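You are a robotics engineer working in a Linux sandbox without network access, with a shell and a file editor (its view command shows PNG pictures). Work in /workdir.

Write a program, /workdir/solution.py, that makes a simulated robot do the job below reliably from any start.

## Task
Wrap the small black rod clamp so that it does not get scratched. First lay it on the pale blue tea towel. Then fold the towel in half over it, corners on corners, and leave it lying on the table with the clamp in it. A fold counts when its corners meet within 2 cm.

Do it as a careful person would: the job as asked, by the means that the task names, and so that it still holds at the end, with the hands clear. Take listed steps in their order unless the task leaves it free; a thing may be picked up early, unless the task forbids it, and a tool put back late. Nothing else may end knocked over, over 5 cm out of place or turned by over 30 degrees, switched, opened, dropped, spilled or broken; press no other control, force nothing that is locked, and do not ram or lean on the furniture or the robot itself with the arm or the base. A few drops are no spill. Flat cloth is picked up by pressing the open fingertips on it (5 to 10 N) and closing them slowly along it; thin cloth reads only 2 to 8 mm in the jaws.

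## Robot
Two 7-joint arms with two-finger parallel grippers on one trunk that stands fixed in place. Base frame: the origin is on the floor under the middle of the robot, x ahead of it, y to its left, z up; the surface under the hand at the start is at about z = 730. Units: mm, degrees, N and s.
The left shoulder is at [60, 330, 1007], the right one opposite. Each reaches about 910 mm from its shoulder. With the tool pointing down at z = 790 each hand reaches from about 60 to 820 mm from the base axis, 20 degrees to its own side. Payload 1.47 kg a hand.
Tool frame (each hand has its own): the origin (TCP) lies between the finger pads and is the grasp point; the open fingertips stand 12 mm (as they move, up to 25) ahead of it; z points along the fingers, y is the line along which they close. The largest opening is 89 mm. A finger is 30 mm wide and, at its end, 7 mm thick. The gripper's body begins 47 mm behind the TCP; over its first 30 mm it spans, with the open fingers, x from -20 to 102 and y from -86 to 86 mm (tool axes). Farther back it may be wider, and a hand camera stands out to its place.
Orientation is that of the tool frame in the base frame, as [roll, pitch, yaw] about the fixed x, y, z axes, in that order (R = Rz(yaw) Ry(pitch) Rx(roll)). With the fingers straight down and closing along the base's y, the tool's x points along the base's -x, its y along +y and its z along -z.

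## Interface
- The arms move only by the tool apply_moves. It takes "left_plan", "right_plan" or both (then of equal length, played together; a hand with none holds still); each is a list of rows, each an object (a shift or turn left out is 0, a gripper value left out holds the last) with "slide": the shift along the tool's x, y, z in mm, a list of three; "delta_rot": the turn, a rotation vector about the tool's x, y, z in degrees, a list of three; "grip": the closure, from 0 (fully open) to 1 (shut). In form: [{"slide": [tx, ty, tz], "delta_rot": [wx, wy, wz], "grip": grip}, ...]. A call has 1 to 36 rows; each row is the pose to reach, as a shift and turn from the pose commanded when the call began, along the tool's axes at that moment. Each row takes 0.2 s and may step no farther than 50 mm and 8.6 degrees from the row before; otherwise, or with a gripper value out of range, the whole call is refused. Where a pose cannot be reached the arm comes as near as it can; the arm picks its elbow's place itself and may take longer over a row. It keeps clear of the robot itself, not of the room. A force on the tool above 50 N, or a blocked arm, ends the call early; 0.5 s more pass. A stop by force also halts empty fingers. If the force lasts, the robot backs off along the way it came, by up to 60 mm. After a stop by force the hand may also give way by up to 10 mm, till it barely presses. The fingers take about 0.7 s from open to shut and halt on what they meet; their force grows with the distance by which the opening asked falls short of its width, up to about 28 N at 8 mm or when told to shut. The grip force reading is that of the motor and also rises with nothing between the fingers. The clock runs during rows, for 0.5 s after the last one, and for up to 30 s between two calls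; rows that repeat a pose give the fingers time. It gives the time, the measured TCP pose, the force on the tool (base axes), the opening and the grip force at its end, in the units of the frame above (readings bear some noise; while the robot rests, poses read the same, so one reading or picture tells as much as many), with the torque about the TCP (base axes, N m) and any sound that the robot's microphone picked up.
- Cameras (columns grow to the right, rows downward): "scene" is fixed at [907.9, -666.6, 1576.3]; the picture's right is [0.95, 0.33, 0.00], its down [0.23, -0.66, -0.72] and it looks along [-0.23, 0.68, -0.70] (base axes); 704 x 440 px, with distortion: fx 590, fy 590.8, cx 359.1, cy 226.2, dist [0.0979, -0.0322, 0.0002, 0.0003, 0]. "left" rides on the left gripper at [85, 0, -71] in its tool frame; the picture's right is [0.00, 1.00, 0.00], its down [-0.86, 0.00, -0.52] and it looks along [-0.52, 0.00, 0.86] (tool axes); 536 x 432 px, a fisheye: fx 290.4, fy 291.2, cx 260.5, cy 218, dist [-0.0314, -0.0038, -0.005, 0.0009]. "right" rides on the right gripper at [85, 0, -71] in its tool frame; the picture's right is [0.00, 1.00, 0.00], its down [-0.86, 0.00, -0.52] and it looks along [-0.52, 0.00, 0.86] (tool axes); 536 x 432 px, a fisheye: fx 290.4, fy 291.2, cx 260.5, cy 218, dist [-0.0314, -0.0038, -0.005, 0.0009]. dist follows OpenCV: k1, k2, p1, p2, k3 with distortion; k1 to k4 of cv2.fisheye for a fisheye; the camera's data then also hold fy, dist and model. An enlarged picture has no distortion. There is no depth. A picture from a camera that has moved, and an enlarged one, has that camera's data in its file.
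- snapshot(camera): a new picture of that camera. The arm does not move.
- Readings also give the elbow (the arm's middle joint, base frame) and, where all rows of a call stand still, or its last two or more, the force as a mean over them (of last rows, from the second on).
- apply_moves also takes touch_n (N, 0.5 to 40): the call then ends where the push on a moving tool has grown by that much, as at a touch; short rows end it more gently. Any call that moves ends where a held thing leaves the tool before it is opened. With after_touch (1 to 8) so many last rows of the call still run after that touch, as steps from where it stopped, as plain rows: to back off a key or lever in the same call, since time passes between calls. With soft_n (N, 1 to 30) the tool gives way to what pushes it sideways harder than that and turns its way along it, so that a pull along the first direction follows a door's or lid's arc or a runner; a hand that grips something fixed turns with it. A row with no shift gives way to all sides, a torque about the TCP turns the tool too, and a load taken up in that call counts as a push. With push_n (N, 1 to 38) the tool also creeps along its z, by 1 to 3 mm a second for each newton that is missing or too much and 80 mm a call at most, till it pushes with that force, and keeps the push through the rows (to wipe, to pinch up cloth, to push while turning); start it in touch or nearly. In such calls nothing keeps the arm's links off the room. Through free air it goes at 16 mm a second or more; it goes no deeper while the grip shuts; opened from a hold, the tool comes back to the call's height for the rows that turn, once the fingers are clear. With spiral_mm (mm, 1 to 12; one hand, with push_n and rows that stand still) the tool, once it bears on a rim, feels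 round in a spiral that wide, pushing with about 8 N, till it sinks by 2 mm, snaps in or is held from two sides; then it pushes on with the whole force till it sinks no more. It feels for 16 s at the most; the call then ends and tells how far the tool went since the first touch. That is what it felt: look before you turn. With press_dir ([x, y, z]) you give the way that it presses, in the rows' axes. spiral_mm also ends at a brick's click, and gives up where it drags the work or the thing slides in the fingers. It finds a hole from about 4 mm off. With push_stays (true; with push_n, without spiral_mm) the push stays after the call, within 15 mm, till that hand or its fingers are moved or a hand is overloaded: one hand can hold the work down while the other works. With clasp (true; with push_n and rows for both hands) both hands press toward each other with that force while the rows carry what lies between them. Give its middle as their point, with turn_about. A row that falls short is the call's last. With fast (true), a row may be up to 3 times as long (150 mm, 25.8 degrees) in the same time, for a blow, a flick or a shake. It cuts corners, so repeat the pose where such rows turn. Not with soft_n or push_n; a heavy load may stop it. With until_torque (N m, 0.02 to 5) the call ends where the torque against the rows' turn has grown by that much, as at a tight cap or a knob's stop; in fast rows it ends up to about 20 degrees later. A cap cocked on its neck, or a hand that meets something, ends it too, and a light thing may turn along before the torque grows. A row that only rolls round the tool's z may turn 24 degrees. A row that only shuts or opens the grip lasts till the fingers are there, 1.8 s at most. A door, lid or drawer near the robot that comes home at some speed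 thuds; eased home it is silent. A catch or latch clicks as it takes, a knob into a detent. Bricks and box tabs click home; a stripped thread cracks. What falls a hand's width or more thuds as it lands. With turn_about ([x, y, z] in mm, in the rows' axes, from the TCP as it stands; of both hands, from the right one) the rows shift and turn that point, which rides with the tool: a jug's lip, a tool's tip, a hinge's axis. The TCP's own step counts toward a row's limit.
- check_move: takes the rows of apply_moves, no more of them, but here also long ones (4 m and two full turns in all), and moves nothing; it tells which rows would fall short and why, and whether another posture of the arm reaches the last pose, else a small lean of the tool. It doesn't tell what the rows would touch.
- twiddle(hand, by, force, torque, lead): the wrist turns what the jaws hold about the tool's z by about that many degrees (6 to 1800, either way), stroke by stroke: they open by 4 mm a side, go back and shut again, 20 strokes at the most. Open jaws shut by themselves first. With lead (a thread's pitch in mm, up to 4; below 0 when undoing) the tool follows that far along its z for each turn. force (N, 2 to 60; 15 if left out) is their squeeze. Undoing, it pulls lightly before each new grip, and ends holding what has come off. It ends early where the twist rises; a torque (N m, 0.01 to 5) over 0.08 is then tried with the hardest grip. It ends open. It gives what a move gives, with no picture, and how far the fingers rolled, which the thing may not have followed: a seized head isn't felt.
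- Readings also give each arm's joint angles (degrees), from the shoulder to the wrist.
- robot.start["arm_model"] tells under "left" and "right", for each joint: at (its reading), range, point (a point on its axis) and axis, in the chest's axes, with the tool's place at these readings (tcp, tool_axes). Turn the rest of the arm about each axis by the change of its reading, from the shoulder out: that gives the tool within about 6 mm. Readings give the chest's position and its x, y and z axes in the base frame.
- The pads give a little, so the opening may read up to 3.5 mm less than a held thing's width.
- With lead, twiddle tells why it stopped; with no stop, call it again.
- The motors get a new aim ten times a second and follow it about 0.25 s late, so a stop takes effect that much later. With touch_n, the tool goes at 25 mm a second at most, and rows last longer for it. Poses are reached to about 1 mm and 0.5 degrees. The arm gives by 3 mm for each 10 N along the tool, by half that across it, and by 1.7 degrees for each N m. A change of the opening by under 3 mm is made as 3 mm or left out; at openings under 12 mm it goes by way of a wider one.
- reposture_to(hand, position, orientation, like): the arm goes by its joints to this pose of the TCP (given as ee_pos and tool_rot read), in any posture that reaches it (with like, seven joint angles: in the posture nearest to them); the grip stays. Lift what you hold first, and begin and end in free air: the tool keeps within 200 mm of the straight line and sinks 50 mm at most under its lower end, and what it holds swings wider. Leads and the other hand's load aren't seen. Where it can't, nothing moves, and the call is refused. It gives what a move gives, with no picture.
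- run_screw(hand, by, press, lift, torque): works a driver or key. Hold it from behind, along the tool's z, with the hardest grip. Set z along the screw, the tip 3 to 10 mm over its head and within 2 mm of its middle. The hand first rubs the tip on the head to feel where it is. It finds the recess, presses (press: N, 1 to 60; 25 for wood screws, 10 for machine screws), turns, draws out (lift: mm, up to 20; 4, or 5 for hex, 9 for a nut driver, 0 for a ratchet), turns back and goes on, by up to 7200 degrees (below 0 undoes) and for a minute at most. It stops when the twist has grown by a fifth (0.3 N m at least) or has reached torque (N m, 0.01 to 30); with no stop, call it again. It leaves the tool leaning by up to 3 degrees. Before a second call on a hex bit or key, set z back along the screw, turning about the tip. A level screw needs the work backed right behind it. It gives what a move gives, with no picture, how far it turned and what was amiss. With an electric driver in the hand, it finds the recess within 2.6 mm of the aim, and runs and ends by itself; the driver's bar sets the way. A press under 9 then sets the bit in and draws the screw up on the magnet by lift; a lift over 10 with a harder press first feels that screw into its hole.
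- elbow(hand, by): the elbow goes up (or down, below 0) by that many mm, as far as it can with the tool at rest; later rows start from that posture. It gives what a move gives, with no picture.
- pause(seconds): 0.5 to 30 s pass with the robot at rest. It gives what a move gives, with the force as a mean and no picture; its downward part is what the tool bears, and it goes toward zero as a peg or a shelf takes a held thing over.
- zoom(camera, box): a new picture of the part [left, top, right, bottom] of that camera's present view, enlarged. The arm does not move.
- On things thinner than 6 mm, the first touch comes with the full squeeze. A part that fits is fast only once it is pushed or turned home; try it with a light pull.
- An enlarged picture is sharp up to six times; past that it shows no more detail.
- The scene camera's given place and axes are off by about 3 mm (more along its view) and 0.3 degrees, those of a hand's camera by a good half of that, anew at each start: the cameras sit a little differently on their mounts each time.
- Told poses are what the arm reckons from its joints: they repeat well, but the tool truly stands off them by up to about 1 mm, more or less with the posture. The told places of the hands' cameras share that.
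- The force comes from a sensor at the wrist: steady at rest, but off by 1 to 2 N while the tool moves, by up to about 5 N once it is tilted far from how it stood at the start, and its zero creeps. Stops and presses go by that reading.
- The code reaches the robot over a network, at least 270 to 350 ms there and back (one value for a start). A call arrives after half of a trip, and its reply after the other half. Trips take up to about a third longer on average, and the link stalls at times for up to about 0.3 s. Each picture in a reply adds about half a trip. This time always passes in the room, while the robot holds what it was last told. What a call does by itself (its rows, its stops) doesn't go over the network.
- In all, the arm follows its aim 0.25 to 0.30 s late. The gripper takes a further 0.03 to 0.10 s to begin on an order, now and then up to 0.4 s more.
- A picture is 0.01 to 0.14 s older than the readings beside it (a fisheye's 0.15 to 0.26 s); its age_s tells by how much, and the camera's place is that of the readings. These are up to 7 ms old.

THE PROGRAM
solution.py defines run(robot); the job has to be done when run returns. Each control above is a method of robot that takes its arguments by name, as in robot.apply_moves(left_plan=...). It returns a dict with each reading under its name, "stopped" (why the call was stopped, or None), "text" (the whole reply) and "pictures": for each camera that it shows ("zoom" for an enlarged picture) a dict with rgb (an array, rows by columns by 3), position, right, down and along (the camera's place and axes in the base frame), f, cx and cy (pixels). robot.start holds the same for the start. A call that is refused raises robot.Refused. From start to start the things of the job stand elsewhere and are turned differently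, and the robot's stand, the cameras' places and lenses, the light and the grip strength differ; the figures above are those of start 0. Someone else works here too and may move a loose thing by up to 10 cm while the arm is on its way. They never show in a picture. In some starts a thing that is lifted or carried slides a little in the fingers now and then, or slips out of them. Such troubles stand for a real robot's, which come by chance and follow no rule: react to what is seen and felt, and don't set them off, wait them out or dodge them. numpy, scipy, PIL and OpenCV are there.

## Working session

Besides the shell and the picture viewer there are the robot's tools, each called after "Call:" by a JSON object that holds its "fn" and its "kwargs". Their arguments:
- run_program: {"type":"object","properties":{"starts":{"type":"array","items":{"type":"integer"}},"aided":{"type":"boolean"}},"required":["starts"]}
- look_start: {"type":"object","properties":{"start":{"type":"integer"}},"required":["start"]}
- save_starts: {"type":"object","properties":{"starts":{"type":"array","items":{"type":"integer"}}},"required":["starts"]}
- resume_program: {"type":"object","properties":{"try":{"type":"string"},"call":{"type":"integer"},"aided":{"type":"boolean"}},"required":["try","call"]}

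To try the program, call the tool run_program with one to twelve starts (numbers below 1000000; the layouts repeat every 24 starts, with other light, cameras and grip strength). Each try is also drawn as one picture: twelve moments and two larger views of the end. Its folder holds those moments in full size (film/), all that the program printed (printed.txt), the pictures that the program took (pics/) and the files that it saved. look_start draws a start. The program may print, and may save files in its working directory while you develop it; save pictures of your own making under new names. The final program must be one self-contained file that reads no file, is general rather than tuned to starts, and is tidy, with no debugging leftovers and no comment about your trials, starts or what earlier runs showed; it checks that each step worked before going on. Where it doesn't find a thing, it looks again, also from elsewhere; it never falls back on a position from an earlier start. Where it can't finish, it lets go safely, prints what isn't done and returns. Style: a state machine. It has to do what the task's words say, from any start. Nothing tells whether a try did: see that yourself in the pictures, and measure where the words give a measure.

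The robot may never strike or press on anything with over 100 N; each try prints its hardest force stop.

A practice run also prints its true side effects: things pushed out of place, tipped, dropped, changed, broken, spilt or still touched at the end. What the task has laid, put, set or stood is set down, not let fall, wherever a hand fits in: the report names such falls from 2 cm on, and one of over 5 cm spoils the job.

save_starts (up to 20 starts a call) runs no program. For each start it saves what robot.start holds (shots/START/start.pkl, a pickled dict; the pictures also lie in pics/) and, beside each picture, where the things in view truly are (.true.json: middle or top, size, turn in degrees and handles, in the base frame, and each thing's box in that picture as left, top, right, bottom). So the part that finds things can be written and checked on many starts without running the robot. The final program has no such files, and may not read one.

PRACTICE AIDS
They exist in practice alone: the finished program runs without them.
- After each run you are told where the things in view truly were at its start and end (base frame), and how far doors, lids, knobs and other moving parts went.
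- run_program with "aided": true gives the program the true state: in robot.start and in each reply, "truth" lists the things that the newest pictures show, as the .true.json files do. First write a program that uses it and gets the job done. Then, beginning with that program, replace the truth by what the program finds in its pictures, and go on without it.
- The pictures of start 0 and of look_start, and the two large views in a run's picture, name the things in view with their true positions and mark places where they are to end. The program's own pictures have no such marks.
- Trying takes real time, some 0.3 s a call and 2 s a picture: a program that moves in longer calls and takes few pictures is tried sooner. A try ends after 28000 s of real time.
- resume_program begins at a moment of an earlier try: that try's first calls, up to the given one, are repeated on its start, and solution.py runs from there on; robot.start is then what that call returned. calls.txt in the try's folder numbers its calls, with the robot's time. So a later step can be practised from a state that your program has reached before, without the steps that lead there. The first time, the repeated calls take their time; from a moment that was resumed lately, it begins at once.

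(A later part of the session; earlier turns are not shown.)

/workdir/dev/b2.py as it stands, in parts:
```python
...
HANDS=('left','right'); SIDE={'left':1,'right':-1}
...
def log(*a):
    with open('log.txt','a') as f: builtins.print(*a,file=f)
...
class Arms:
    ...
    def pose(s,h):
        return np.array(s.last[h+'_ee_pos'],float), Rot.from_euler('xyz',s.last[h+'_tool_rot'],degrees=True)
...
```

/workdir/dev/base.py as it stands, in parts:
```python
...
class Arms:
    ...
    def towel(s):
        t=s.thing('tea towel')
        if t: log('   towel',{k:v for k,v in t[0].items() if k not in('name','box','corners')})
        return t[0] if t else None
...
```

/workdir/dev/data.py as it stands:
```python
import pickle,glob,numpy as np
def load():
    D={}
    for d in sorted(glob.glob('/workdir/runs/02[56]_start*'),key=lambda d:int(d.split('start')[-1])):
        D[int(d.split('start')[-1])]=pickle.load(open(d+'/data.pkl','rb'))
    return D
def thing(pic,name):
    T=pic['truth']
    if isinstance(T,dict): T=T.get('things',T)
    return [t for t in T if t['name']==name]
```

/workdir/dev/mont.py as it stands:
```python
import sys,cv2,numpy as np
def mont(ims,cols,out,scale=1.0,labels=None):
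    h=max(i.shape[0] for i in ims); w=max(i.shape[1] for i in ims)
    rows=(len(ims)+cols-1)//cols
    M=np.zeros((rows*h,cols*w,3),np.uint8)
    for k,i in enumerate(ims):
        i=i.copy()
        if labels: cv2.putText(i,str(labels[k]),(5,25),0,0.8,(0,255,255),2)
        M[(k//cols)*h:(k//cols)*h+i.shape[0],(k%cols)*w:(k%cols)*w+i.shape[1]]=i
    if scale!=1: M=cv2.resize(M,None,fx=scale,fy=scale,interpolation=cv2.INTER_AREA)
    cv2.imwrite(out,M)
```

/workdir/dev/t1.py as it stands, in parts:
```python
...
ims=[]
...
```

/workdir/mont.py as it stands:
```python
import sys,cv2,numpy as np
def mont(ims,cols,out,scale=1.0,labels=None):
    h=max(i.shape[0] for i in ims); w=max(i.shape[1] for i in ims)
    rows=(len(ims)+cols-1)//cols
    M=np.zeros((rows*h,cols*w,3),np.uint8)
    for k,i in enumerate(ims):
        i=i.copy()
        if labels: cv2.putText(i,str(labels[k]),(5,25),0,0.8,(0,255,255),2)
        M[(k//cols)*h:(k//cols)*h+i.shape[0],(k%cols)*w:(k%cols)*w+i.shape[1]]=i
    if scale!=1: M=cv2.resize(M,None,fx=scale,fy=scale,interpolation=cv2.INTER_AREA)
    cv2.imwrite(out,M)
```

View /workdir/v/a.png

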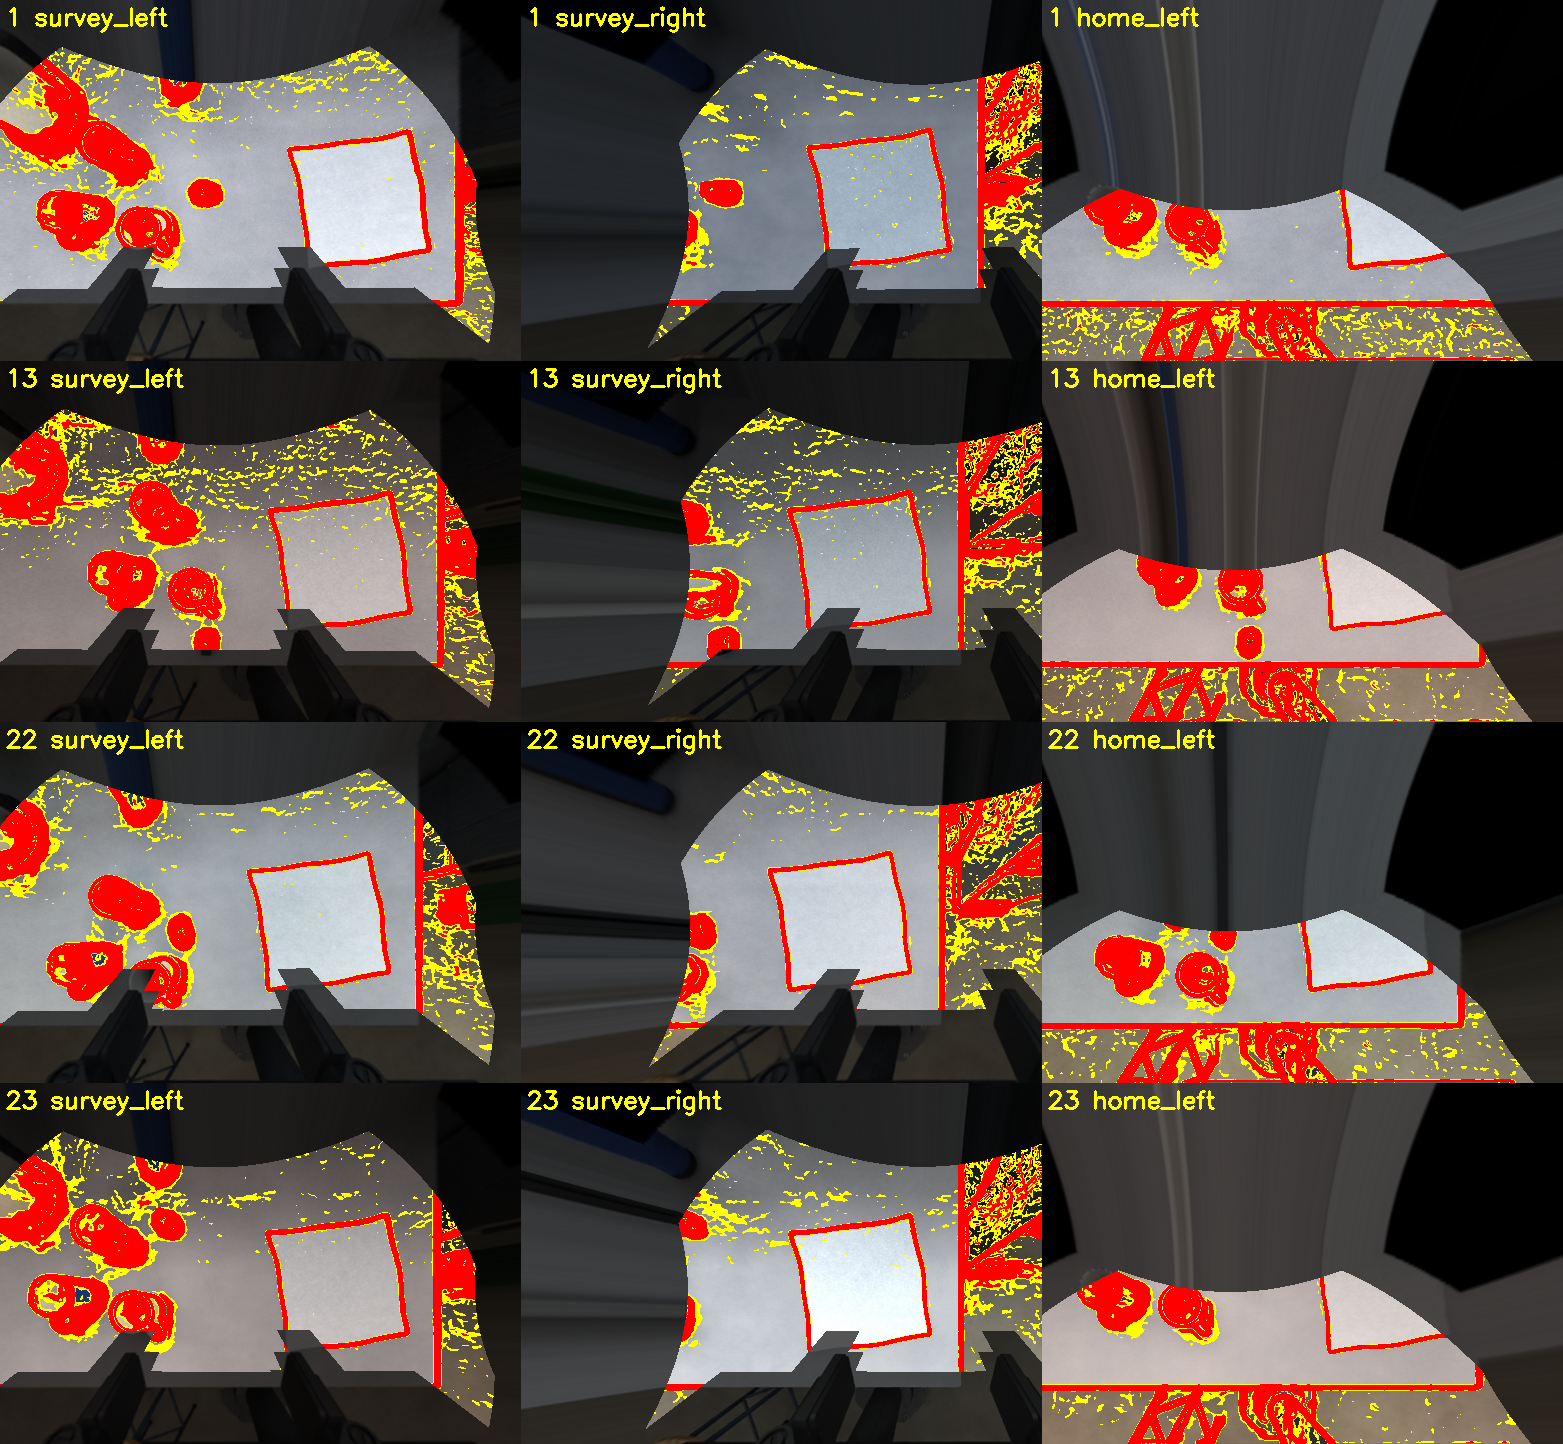

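```bash
cd /workdir/dev && cat > s1_head.py <<'EOF'
"""Wrap the rod clamp in the tea towel.

The left hand lays the clamp on the far half of the towel. Both hands then pinch the near
corners, carry them over the clamp onto the far corners and stroke them flat. All places come
from the two hand cameras. Units are mm, degrees and N, in the base frame.
"""
from collections import namedtuple
from itertools import product

import cv2
import numpy as np
from scipy import ndimage, optimize, sparse
from scipy.sparse.csgraph import dijkstra
from scipy.spatial.transform import Rotation

LEFT, RIGHT = HANDS = ("left", "right")
SIDE = {LEFT: 1, RIGHT: -1}
UP = np.array([0.0, 0.0, 1.0])

TABLE_Z = 730.0
CLOTH_Z = TABLE_Z + 1
CLAMP_SIZE = np.array([50.0, 24.0, 24.0])
FULL_OPENING = 89.0
FINGERTIP = np.array([0.0, 0.0, 24.0])      # ends of the nearly shut fingers, tool frame
MAX_STRETCH = 638.0                         # shoulder to wrist, a little short of a straight arm


# ---------------------------------------------------------------- geometry

def wrap(angle):
    return (angle + 180) % 360 - 180


def unit(vector):
    return vector / np.linalg.norm(vector)


def heading(angle):
    return np.array([np.cos(np.radians(angle)), np.sin(np.radians(angle)), 0.0])


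def angle_of(vector):
    return np.degrees(np.arctan2(vector[1], vector[0]))


def at_height(point, z):
    return np.array([point[0], point[1], z], float)


def flat_distance(a, b):
    return np.hypot(a[0] - b[0], a[1] - b[1])


def tool_rotation(yaw, pitch=0.0, roll=0.0):
    """Fingers down, the camera's side toward `yaw`; `pitch` leans the fingers that way."""
    return Rotation.from_euler("ZYX", [yaw, -pitch, 180 + roll], degrees=True)


def shoulder(hand):
    return np.array([60.0, 330.0 * SIDE[hand], 1007.0])


def stretch(hand, tcp, rotation):
    """How far the arm has to reach from its shoulder to its wrist for this tool pose."""
    axis = rotation.apply(UP)
    wrist = tcp - 247 * axis - shoulder(hand)
    along = wrist @ axis
    return np.hypot(along, np.linalg.norm(wrist - along * axis) - 76)


class Grid:
    """A lattice of points in the xy plane; rows run along x and columns along y."""

    def __init__(self, centre, half, step):
        self.step = step
        self.origin = np.array(centre[:2], float) - half
        self.shape = tuple((2 * np.broadcast_to(half, 2) / step).astype(int) + 1)
        self.xy = self.place(np.stack(np.indices(self.shape), -1))

    def place(self, cell):
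        return self.origin + np.asarray(cell) * self.step

    def cell(self, point):
        return (np.asarray(point)[..., :2] - self.origin) / self.step

    def at(self, z):
        return np.dstack([self.xy, np.full(self.shape, z)])

    def read(self, layer, points):
        cells = np.moveaxis(self.cell(points), -1, 0)
        return ndimage.map_coordinates(layer, cells, order=1, mode="nearest")

    def fill(self, points):
        """The mask of the convex hull of these points."""
        hull = cv2.convexHull(np.round(self.cell(points)[:, ::-1]).astype(np.int32))
        return cv2.fillConvexPoly(np.zeros(self.shape, np.uint8), hull, 1) > 0


WORKSPACE = Grid([650, 150], np.array([500, 700]), 2.5)

EOF
cat > s2_see.py <<'EOF'

# ---------------------------------------------------------------- seeing

Clamp = namedtuple("Clamp", "centre yaw score")


def gradient(image, blur):
    smooth = cv2.GaussianBlur(image, (0, 0), blur)
    return cv2.Sobel(smooth, -1, 0, 1) / 8, cv2.Sobel(smooth, -1, 1, 0) / 8


class View:
    """A hand camera's picture, in log brightness, read by points of the base frame."""

    def __init__(self, picture, tcp, rotation, opening):
        self.picture, self.tcp, self.opening = picture, tcp, opening
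        self.tool_axes = rotation.as_matrix()
        self.eye = np.array(picture["position"], float)
        self.axes = np.array([picture["right"], picture["down"], picture["along"]], float)
        self.image = np.log(picture["rgb"].astype(np.float32) + 8)
        self.plan, self.seen = self.sample(WORKSPACE.at(CLOTH_Z))
        along_x, along_y = gradient(self.plan, 1.2)
        edges = np.sqrt((along_x ** 2 + along_y ** 2).mean(-1))
        grain = np.percentile(edges[self.seen], 25) if self.seen.any() else 0.0
        self.edges = edges / max(0.018, 5 * grain)      # above 1 where the plan shows an edge

    def sample(self, points):
        """The colours at a 2-D array of points, and which of those the camera really sees."""
        picture = self.picture
        x, y, z = np.moveaxis((points - self.eye) @ self.axes.T, -1, 0)
        radius = np.hypot(x, y) + 1e-9
        angle = np.arctan2(radius, z)
        scale = angle * np.polyval([*picture["dist"][::-1], 1], angle ** 2) / radius
        column = (x * scale * picture["f"] + picture["cx"]).astype(np.float32)
        row = (y * scale * picture["fy"] + picture["cy"]).astype(np.float32)
        height, width = self.image.shape[:2]
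        seen = (angle < 1) & (column > 2) & (column < width - 3) & (row > 2) & (row < height - 3)
        colours = cv2.remap(self.image, column, row, cv2.INTER_LINEAR,
                            borderMode=cv2.BORDER_REPLICATE)
        return colours, seen & ~self.behind_fingers(points)

    def behind_fingers(self, points):
        eye = (self.eye - self.tcp) @ self.tool_axes
        ray = (points - self.eye) @ self.tool_axes
        pad = self.opening / 2
        hidden = np.zeros(points.shape[:-1], bool)
        for plane in (18, 0, -18):
            share = (plane - eye[0]) / np.minimum(ray[..., 0], -1e-6)
            y, z = np.abs(eye[1] + share * ray[..., 1]), eye[2] + share * ray[..., 2]
            finger = (z < 27) & (y > pad - 4) & (y < pad + 18)
            hidden |= (share < 1) & (finger | ((z < -8) & (y < pad + 52)))
        return hidden

    def grey(self, grid, z=CLOTH_Z):
        colours, seen = self.sample(grid.at(z))
        return colours.mean(-1), seen

    def shadow(self, points):
        """Where the lines of sight through these points meet the table."""
        share = (CLOTH_Z - self.eye[2]) / np.minimum(points[..., 2:] - self.eye[2], -1)
        return self.eye + (points - self.eye) * share


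def smooth_patches(views):
    """The large patches without an edge that the views agree on, the largest first."""
    edges = np.ma.masked_array([v.edges for v in views], [~v.seen for v in views])
    labels, _ = ndimage.label(np.ma.median(edges, axis=0).filled(9) < 1)
    areas = np.bincount(labels.ravel())[1:] * WORKSPACE.step ** 2
    return [labels == k + 1 for k in np.argsort(-areas) if areas[k] > 120 ** 2]


def find_towel(views):
    """The rough corners of the pale, bluish rectangle, counterclockwise; or None."""
    best, best_score = None, 0.0
    for patch in smooth_patches(views):
        patch = ndimage.binary_dilation(ndimage.binary_fill_holes(patch), iterations=2)
        box = cv2.minAreaRect(WORKSPACE.xy[patch].astype(np.float32))
        fullness = patch.sum() * WORKSPACE.step ** 2 / (box[1][0] * box[1][1])
        if fullness < 0.7 or max(box[1]) > 480:
            continue
        depth = ndimage.distance_transform_edt(patch) - ndimage.distance_transform_edt(~patch)
        inner, outer = np.abs(depth - 6) < 3, np.abs(depth + 6) < 3
        steps = [np.median(v.plan[inner & v.seen], 0) - np.median(v.plan[outer & v.seen], 0)
                 for v in views if v.seen[inner | outer].mean() > 0.4]
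        if steps:
            red, green, blue = np.median(steps, 0)
            score = fullness * (green + 2 * (blue - red))
            if 0.06 < green < 0.8 and score > best_score:
                best, best_score = cv2.boxPoints(box), score
    if best is None:
        return None
    order = np.argsort([angle_of(corner - best.mean(0)) for corner in best])
    return np.array([at_height(corner, CLOTH_Z) for corner in best[order]])


def find_corner(views, guess, inward, reach):
    """The cloth's corner within `reach` of `guess`, its diagonal along `inward`; or None."""
    grid = Grid(guess, reach + 40, 1.0)
    slopes, count = np.zeros((2, *grid.shape), np.float32), np.zeros(grid.shape, np.float32)
    for view in views:
        grey, seen = view.grey(grid)
        slopes += np.array(gradient(grey, 1.3)) * seen
        count += seen
    slopes /= np.maximum(count, 1)
    rays = []
    for side in (1, -1):
        answers = []
        for turn in range(-20, 21, 4):
            edge = angle_of(inward) + side * 45 + turn
            rise = np.tensordot(heading(edge - side * 90)[:2], slopes, 1).astype(np.float32)
            ray = np.zeros((73, 73), np.float32)
            np.add.at(ray, tuple(np.round(36 + np.outer(heading(edge)[:2], range(3, 35)))
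                                 .astype(int)), 1 / 32)
            answers.append(cv2.filter2D(np.tanh(rise / 0.08), -1, ray))
        rays.append(np.max(answers, 0))
    score = (rays[0] + rays[1]) * (np.linalg.norm(grid.xy - guess[:2], axis=-1) < reach)
    cell = np.unravel_index(score.argmax(), grid.shape)
    if min(rays[0][cell], rays[1][cell]) < 0.15:
        return None
    return at_height(grid.place(cell), CLOTH_Z)


def clamp_outline(view, centre, yaw):
    """The outline that a clamp at this place would have on the table, as this view sees it."""
    signs = np.array(list(product((-0.5, 0.5), repeat=3)))
    box = Rotation.from_euler("z", yaw, degrees=True).apply(signs * CLAMP_SIZE)
    flat = view.shadow(box + at_height(centre, TABLE_Z + CLAMP_SIZE[2] / 2))[:, :2]
    return flat[cv2.convexHull(flat.astype(np.float32), returnPoints=False).ravel()]


def clamp_contrast(view, grid, grey, pose, gap):
    """How well the clamp's outline at `pose` (x, y, yaw) runs between dark and light."""
    start = clamp_outline(view, pose, pose[2])
    side = np.roll(start, -1, 0) - start
    length = np.linalg.norm(side, axis=1) + 1e-9
    outward = (side[:, ::-1] * [1, -1] / length[:, None])[:, None]
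    rim = start[:, None] + side[:, None] * np.linspace(0.1, 0.9, 7)[:, None]
    step = grid.read(grey, rim + gap * outward) - grid.read(grey, rim - gap * outward)
    return np.tanh(step / 0.7).mean(1) @ length / length.sum()


def fit_clamp(view, guess, yaws=range(0, 180, 30)):
    """The clamp's best pose near `guess` in one view; None if the place is not in full sight."""
    grid = Grid(view.shadow(at_height(guess, TABLE_Z + 12)), 70, 1.0)
    grey, seen = view.grey(grid)

    def polish(pose, gap):
        blurred = cv2.GaussianBlur(grey, (0, 0), gap / 2)
        simplex = pose + np.vstack([np.zeros(3), np.diag([gap, gap, 3 * gap])])
        return optimize.minimize(
            lambda p: -clamp_contrast(view, grid, blurred, p, gap), pose, method="Nelder-Mead",
            options=dict(initial_simplex=simplex, xatol=0.3, fatol=0.003, maxfev=80))

    rough = min((polish(np.array([*guess[:2], yaw]), 4) for yaw in yaws), key=lambda r: r.fun)
    fine = polish(rough.x, 2)
    body = grid.fill(clamp_outline(view, fine.x, fine.x[2]))
    if not body.any() or seen[body].mean() < 0.8:
        return None
    black = np.ptp(np.median(view.sample(grid.at(CLOTH_Z))[0][body], 0)) < 0.45
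    return Clamp(at_height(fine.x, TABLE_Z + CLAMP_SIZE[2] / 2), fine.x[2], -fine.fun * black)


def dark_spots(view):
    """The places of spots of about the clamp's size that are much darker than all around."""
    grey = view.plan.mean(-1)
    ground = cv2.morphologyEx(grey, cv2.MORPH_CLOSE, np.ones((31, 31), np.uint8))
    dark = ndimage.binary_fill_holes((ground - grey > 0.6) & view.seen)
    labels, count = ndimage.label(ndimage.binary_opening(dark, np.ones((7, 7))))
    spots = []
    for k in range(1, count + 1):
        points = WORKSPACE.xy[labels == k]
        if 600 < len(points) * WORKSPACE.step ** 2 < 4500:
            spot = at_height(points.mean(0), CLOTH_Z)
            spots.append(spot + (view.eye - spot) * 12 / (view.eye[2] - CLOTH_Z))
    return spots


def find_clamp(views, table):
    """The black block on the table that the views agree on best; or None."""
    best, tried = None, []
    for spot in (spot for view in views for spot in dark_spots(view)):
        if not WORKSPACE.read(table, [spot])[0] or any(flat_distance(spot, t) < 12 for t in tried):
            continue
        tried.append(spot)
        fits = [fit for fit in (fit_clamp(view, spot) for view in views) if fit is not None]
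        if fits:
            top = max(fits, key=lambda fit: fit.score)
            score = np.median([f.score * (flat_distance(f.centre, top.centre) < 12) for f in fits])
            if score > (best.score if best else 0.5):
                best = top._replace(score=score)
    return best


def find_table(views):
    """The mask of the table top, with a little to spare."""
    patches = smooth_patches(views)
    if not patches:
        return np.zeros(WORKSPACE.shape, bool)
    return ndimage.binary_dilation(WORKSPACE.fill(WORKSPACE.xy[patches[0]]), iterations=6)

EOF
cat > t3.py <<'EOF'
import time
exec(open('s1_head.py').read()+open('s2_see.py').read())
from data import *
def mkview(pic,w=89):
    a=np.array([pic['right'],pic['down'],pic['along']]).T
    s,c=np.sin(np.radians(31)),np.cos(np.radians(31))
    R=Rotation.from_matrix(a@np.array([[0,1,0],[-c,0,-s],[-s,0,c]]))
    return View(pic,pic['position']-R.apply([85,0,-71]),R,w)
if __name__=='__main__':
  np.set_printoptions(precision=1,suppress=True,linewidth=200)
  D=load()
  for k,d in D.items():
    t0=time.time()
    V=[mkview(d[n]) for n in ['survey_left','survey_right','home_left','home_right']]; t1=time.time()
    T=np.array(thing(d['survey_right'],'tea towel')[0]['own_corners'])[[2,3,0,1]]
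    Q=find_towel(V); c=Q.mean(0); t2=time.time()
    K=[find_corner(V,q,c-q,35) for q in Q]; t3=time.time()
    e=[((a-b)@unit(b-c),np.cross(unit(b-c),a-b)[2]) if a is not None else (99,99) for a,b in zip(K,T)]
    tab=find_table(V); cl=find_clamp(V,tab); t4=time.time()
    ce=lambda cl,n:None if cl is None else (np.r_[(cl.centre-thing(d[n],'rod clamp')[0]['centre'])[:2],(cl.yaw-thing(d[n],'rod clamp')[0]['yaw']+90)%180-90].round(1).tolist(),round(float(cl.score),2))
    print(k,np.array(e).ravel(),ce(cl,'survey_left'),ce(find_clamp([mkview(d['over_left'])],tab),'over_left'),ce(find_clamp([mkview(d['near_left'],62)],tab),'near_left'),np.diff([t0,t1,t2,t3,t4]))
EOF
python3 t3.py
```

```text
1 [-2.1 -0.3  3.3  2.3  4.8 -1.5 -0.4 -2.7] ([3.9, 4.5, -1.8], 0.71) ([-0.4, 0.2, -0.7], 0.72) ([1.3, -0.6, -0.5], 0.76) [0.3 0.2 0.2 3. ]
2 [-2.  -0.4  1.3  1.6  3.7 -0.4  0.8 -3.2] ([2.2, 1.6, -0.8], 0.7) ([1.2, 0.8, 0.2], 0.73) ([0.3, 0.8, -0.1], 0.84) [0.3 0.2 0.3 3.5]
3 [-0.1 -2.2 -3.3 -2.5 -4.7  3.8  1.4  3.6] ([-5.9, -3.7, 1.6], 0.69) ([2.4, -0.0, -0.2], 0.65) ([2.9, -0.6, -0.3], 0.79) [0.2 0.2 0.3 2.9]
5 [-0.9 -0.5  0.4  0.   3.4 -0.6  0.8 -1.5] ([-0.1, -0.2, 0.3], 0.73) ([0.2, -0.1, 0.1], 0.68) ([0.7, -1.3, -0.4], 0.8) [0.3 0.2 0.3 3.3]
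8 [-1.1 -0.9 -0.9 -0.8  2.4 -1.4 -1.1 -3. ] ([3.2, 1.6, 0.5], 0.75) ([3.3, 1.6, 0.2], 0.76) ([-1.8, 4.2, 0.7], 0.75) [0.4 0.3 0.3 4.9]
11 [-0.5  0.5 -1.2 -3.8 -4.6 -1.  -3.8  1.7] ([-0.8, 1.4, -0.1], 0.72) ([0.5, 1.9, 0.6], 0.69) ([1.7, 1.4, 0.6], 0.72) [0.3 0.2 0.3 2.2]
13 [ 1.4 -0.5  1.5 -0.6  2.  -0.5  0.9 -0.4] ([-0.9, 2.0, 0.6], 0.8) ([-0.3, -0.4, 0.1], 0.75) ([-0.1, -0.8, -0.2], 0.84) [0.3 0.2 0.4 4. ]
15 [-3.8 -3.9 -1.2  2.6  2.1 -1.4  1.  -1. ] ([1.6, 0.8, -1.0], 0.68) ([1.2, 1.3, -0.7], 0.71) ([1.1, 1.4, -0.1], 0.82) [0.3 0.2 0.3 4.8]
16 [-0.2 -1.2 -0.  -1.4 18.5 10.4  1.3  1. ] ([-0.0, 1.9, 0.0], 0.74) ([-0.5, -1.7, 0.2], 0.77) None [0.3 0.3 0.4 2.5]
20 [-0.8 -0.3  1.8  0.7  1.3 -0.8 -0.9 -1.7] ([1.7, -0.7, -1.7], 0.69) ([0.1, -1.3, 1.7], 0.61) ([0.2, 0.0, -1.5], 0.69) [0.2 0.2 0.3 2.5]
21 [-3.2 -1.4  1.5  2.5  6.6 -0.9 -1.3 -6. ] ([-2.1, -1.0, 1.1], 0.67) ([-0.7, 0.5, 0.2], 0.66) ([-0.0, 0.8, 0.2], 0.74) [0.2 0.2 0.2 1.9]
22 [ 0.7  0.8  0.5  0.5  2.8  0.3  0.1 -1.6] ([-0.3, 0.6, -0.2], 0.68) ([-0.3, 0.8, -0.4], 0.68) ([-0.3, 0.7, -0.3], 0.8) [0.2 0.2 0.3 2.3]
23 [ 0.9 -2.3 -1.9 -2.  -0.9  1.2  3.2  1.1] ([-2.3, 3.2, -1.0], 0.72) ([-1.4, 2.8, 0.3], 0.67) ([-2.5, 0.3, 0.2], 0.8) [0.2 0.1 0.3 2.4]
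```

```bash
cd /workdir/dev && python3 - <<'EOF'
from t3 import *
from mont import *
D=load(); d=D[16]
V=mkview(d['near_left'],62); print(dark_spots(V))
grey=V.plan.mean(-1); ground = cv2.morphologyEx(grey, cv2.MORPH_CLOSE, np.ones((31, 31), np.uint8))
o=np.clip(np.exp(V.plan)-8,0,255).astype(np.uint8)[...,::-1].copy(); o[~V.seen]//=2; o[(ground-grey>0.6)&V.seen,2]=255
cl=fit_clamp(V,np.array([700,175,742.])); print(cl)
mont([d['near_left']['rgb'][...,::-1],d['survey_right']['rgb'][...,::-1],cv2.resize(o[140:300,210:370][::-1,::-1],(432,432))],3,'../v/a.png')
EOF
```

```text
[array([673.10523427, 483.94232924, 743.        ]), array([698.47892377, 173.00385705, 743.        ]), array([793.21211283, 393.86670354, 743.        ])]
Clamp(centre=array([698.98739617, 173.2150727 , 742.        ]), yaw=np.float64(162.69416275318747), score=np.float64(0.8327343554014421))
```

View /workdir/v/a.png

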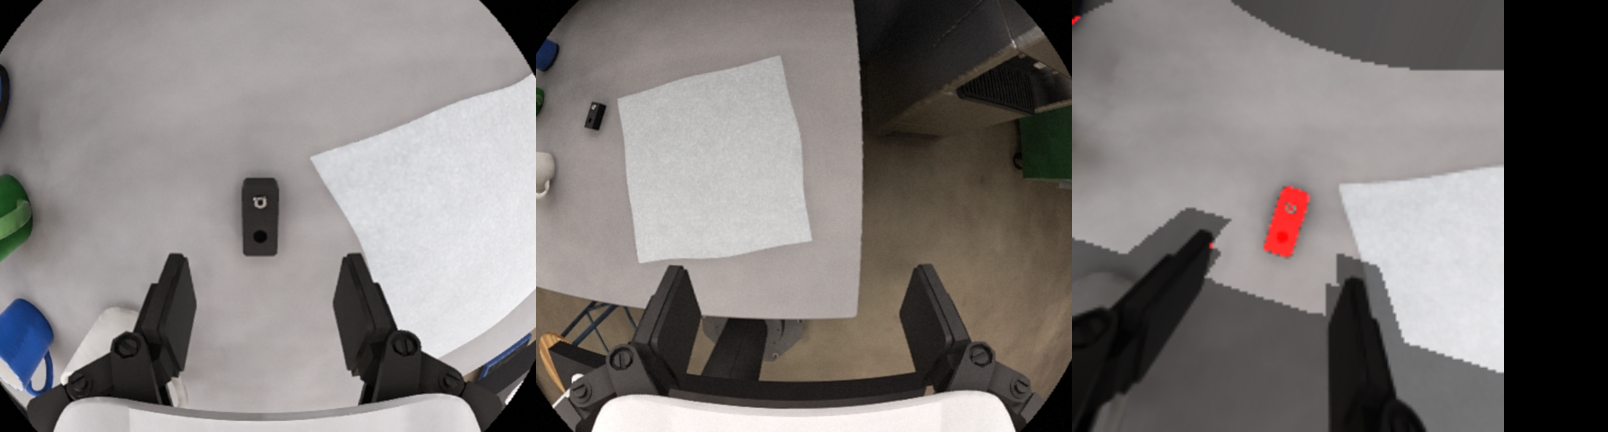

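```bash
cd /workdir/dev && python3 - <<'EOF'
s=open('s1_head.py').read()
s=s.replace('''        return ndimage.map_coordinates(layer, cells, order=1, mode="nearest")''','''        return ndimage.map_coordinates(layer, cells, float, order=1, mode="nearest")''')
open('s1_head.py','w').write(s)
s=open('s2_see.py').read()
s=s.replace('''        grey, seen = view.grey(grid)
        slopes +=''','''        grey, seen = view.grey(grid)
        if seen.any():
            seen &= ~ndimage.binary_dilation(grey < np.median(grey[seen]) - 0.6, iterations=6)
        slopes +=''')
s+='''
class Obstacles:
    """The room over the table through which no view saw bare table or cloth."""

    STEP = 10.0
    HEIGHTS = np.arange(TABLE_Z + 10, TABLE_Z + 300, STEP)

    def __init__(self, views, table, clamp):
        self.grid = Grid(WORKSPACE.xy.mean((0, 1)), np.array([490, 690]), self.STEP)
        voxels = np.stack([self.grid.at(z) for z in self.HEIGHTS], 2)
        free, seen = np.zeros((2, *voxels.shape[:3]), bool)
        for view in views:
            spots = view.shadow(voxels)
            visible = WORKSPACE.read(view.seen, spots) > 0.5
            visible &= voxels[..., 2] < view.eye[2] - 60
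            free |= visible & (WORKSPACE.read(self.bare_ground(view, clamp), spots) > 0.5)
            seen |= visible
        inland = WORKSPACE.read(ndimage.binary_erosion(table, iterations=14), self.grid.xy) > 0.5
        feet = ndimage.binary_opening(inland & (seen & ~free)[..., :4].all(-1), np.ones((3, 3)))
        solid = ~free & (ndimage.distance_transform_edt(~feet) * self.STEP < 45)[..., None]
        solid &= np.minimum.accumulate(ndimage.binary_dilation(solid, np.ones((5, 5, 1))), 2)
        self.room = np.full(solid.shape, 1000.0)
        if solid.any():
            self.room = (ndimage.distance_transform_edt(~solid) - 0.5) * self.STEP

    @staticmethod
    def bare_ground(view, clamp):
        bare = np.zeros(WORKSPACE.shape, bool)
        for patch in smooth_patches([view]):
            if np.ptp(np.median(view.plan[patch], 0)) < 0.45:
                bare |= patch
        outline = WORKSPACE.fill(clamp_outline(view, clamp.centre, clamp.yaw))
        bare |= ndimage.binary_dilation(outline, iterations=5)
        return ndimage.binary_closing(bare, iterations=4)

    def gap(self, points):
        """The distance from each point to the nearest obstacle."""
        level = (points[..., 2] - self.HEIGHTS[0]) / self.STEP
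        cells = [*np.moveaxis(self.grid.cell(points), -1, 0), level]
        return ndimage.map_coordinates(self.room, cells, order=1, mode="nearest")

    def hand_gap(self, tcp, rotation, opening):
        """The least clearance of a hand, taken as a set of balls, at these TCP positions."""
        pad = opening / 2
        balls = np.array([[0, 0, 12, 26], [92, 0, -78, 20], [55, 0, -100, 14], [-52, 0, -130, 28],
                          [0, 0, -120, 45], [0, 0, -175, 52], [0, 0, -240, 70]]
                         + [[0, side * y, z, r] for side in (1, -1) for y, z, r in
                            ((pad + 2, 8, 17), (pad + 10, -25, 19), (pad + 24, -58, 19),
                             (32, -72, 28))])
        centres = np.asarray(tcp)[..., None, :] + rotation.apply(balls[:, :3])
        return (self.gap(centres) - balls[:, 3]).min(-1)

    def route(self, start, goal, rotation, opening):
        """A level way for the hand around the obstacles, as points; None if there is none."""
        def cost(points):
            gap = self.hand_gap(points, rotation, opening)
            return 1 + 30 * np.clip(1 - gap / 45, 0, 2) ** 3 + 20 * (points[..., 0] < 260)

        costs = cost(self.grid.at(start[2])).ravel()
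        index = np.arange(costs.size).reshape(self.grid.shape)
        first = np.tile(index[1:-1, 1:-1].ravel(), 4)
        moves = np.repeat([[1, 0], [0, 1], [1, 1], [1, -1]], len(first) // 4, axis=0)
        second = first + moves @ [self.grid.shape[1], 1]
        weights = np.linalg.norm(moves, axis=1) * (costs[first] + costs[second])
        graph = sparse.csr_matrix((weights, (first, second)), (costs.size, costs.size))
        node, end = (index[tuple(np.round(self.grid.cell(p)).astype(int))] for p in (start, goal))
        _, toward_end = dijkstra(graph, False, end, return_predecessors=True)
        way = [start]
        while toward_end[node] >= 0:
            node = toward_end[node]
            way.append(at_height(self.grid.xy.reshape(-1, 2)[node], start[2]))
        way = np.array(way + [at_height(goal, start[2])])
        way[1:-1] = ndimage.uniform_filter1d(way, 5, axis=0, mode="nearest")[1:-1]
        gaps = self.hand_gap(way, rotation, opening)
        return way if gaps.min() > min(5, gaps[0] - 3) else None

'''
open('s2_see.py','w').write(s)
EOF
cat > t4.py <<'EOF'
from t3 import *
from mont import *
np.set_printoptions(precision=1,suppress=True,linewidth=200)
D=load(); ims=[]; lab=[]
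for k,d in list(D.items())[:12]:
    V=[mkview(d[n]) for n in ['survey_left','survey_right','home_left','home_right']]
    T=np.array(thing(d['survey_right'],'tea towel')[0]['own_corners'])[[2,3,0,1]]
    Q=find_towel(V); c=Q.mean(0); K=[find_corner(V,q,c-q,35) for q in Q]
    tab=find_table(V); cl=find_clamp([mkview(d['near_left'],62)],tab); t0=time.time()
    O=Obstacles(V+[mkview(d['over_left'])],tab,cl); t1=time.time()
    way=O.route(at_height(cl.centre,793),c+[60,0,0],tool_rotation(0),24)
    print(k,np.array([np.linalg.norm(a-b) for a,b in zip(K,T)]),np.array([O.hand_gap(at_height(cl.centre,761),tool_rotation(cl.yaw+a),50) for a in(0,180)]),None if way is None else O.hand_gap(way,tool_rotation(0),24).min().round(),round(t1-t0,1),round(time.time()-t1,1))
    H=((O.room<0)*(O.HEIGHTS-730)).max(-1); im=cv2.applyColorMap((H/300*255).astype(np.uint8),cv2.COLORMAP_JET); im[H==0]=60; im[(H==0)&(WORKSPACE.read(tab,O.grid.xy)>.5)]=110
    im=cv2.resize(im,None,fx=4,fy=4,interpolation=cv2.INTER_NEAREST); P=lambda p:tuple(((O.grid.cell(p)[::-1]+.5)*4).astype(int).tolist())
    for n in ['survey_left','home_left']:
      for t in d[n]['truth']:
        if t['name'] in('mug','vacuum flask','kettle'): cv2.circle(im,P(t['centre']),16,(255,255,255),1)
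    cv2.circle(im,P(cl.centre),6,(0,0,0),-1)
    if way is not None: cv2.polylines(im,[np.array([P(p) for p in way])],False,(255,0,255),1)
    ims.append(im[::-1,::-1].copy()); lab.append(k)
mont(ims,3,'../v/a.png',1,lab)
EOF
python3 t4.py
```

```text
1 [2.1 4.  5.  2.7] [12. 12.] 12.0 0.7 0.0
2 [2.  2.  3.7 3.3] [-4.  14.2] -3.0 0.7 0.0
3 [2.2 4.1 6.  3.9] [92.  58.3] 111.0 0.6 0.0
5 [1.  0.4 3.5 1.7] [-13.4   5.1] 5.0 0.6 0.0
8 [1.4 1.2 2.8 3.2] [22.1 22.1] -17.0 0.6 0.0
11 [0.7 4.  4.7 4.2] [ 17.9 -22.4] -8.0 0.7 0.0
13 [1.4 1.6 2.1 1. ] [ 15.4 -25. ] -18.0 0.7 0.0
15 [5.4 2.9 2.5 1.4] [4.2 4.2] 4.0 0.7 0.0
16 [1.2 1.4 2.  1.7] [57.4 57.4] 56.0 0.7 0.0
20 [0.8 1.9 1.5 1.9] [74.4 74.4] 80.0 0.7 0.0
21 [3.5 2.9 6.6 6.1] [-37. -37.] -37.0 0.7 0.0
22 [1.  0.7 2.9 1.7] [-36.8 -36.8] -32.0 0.7 0.0
```

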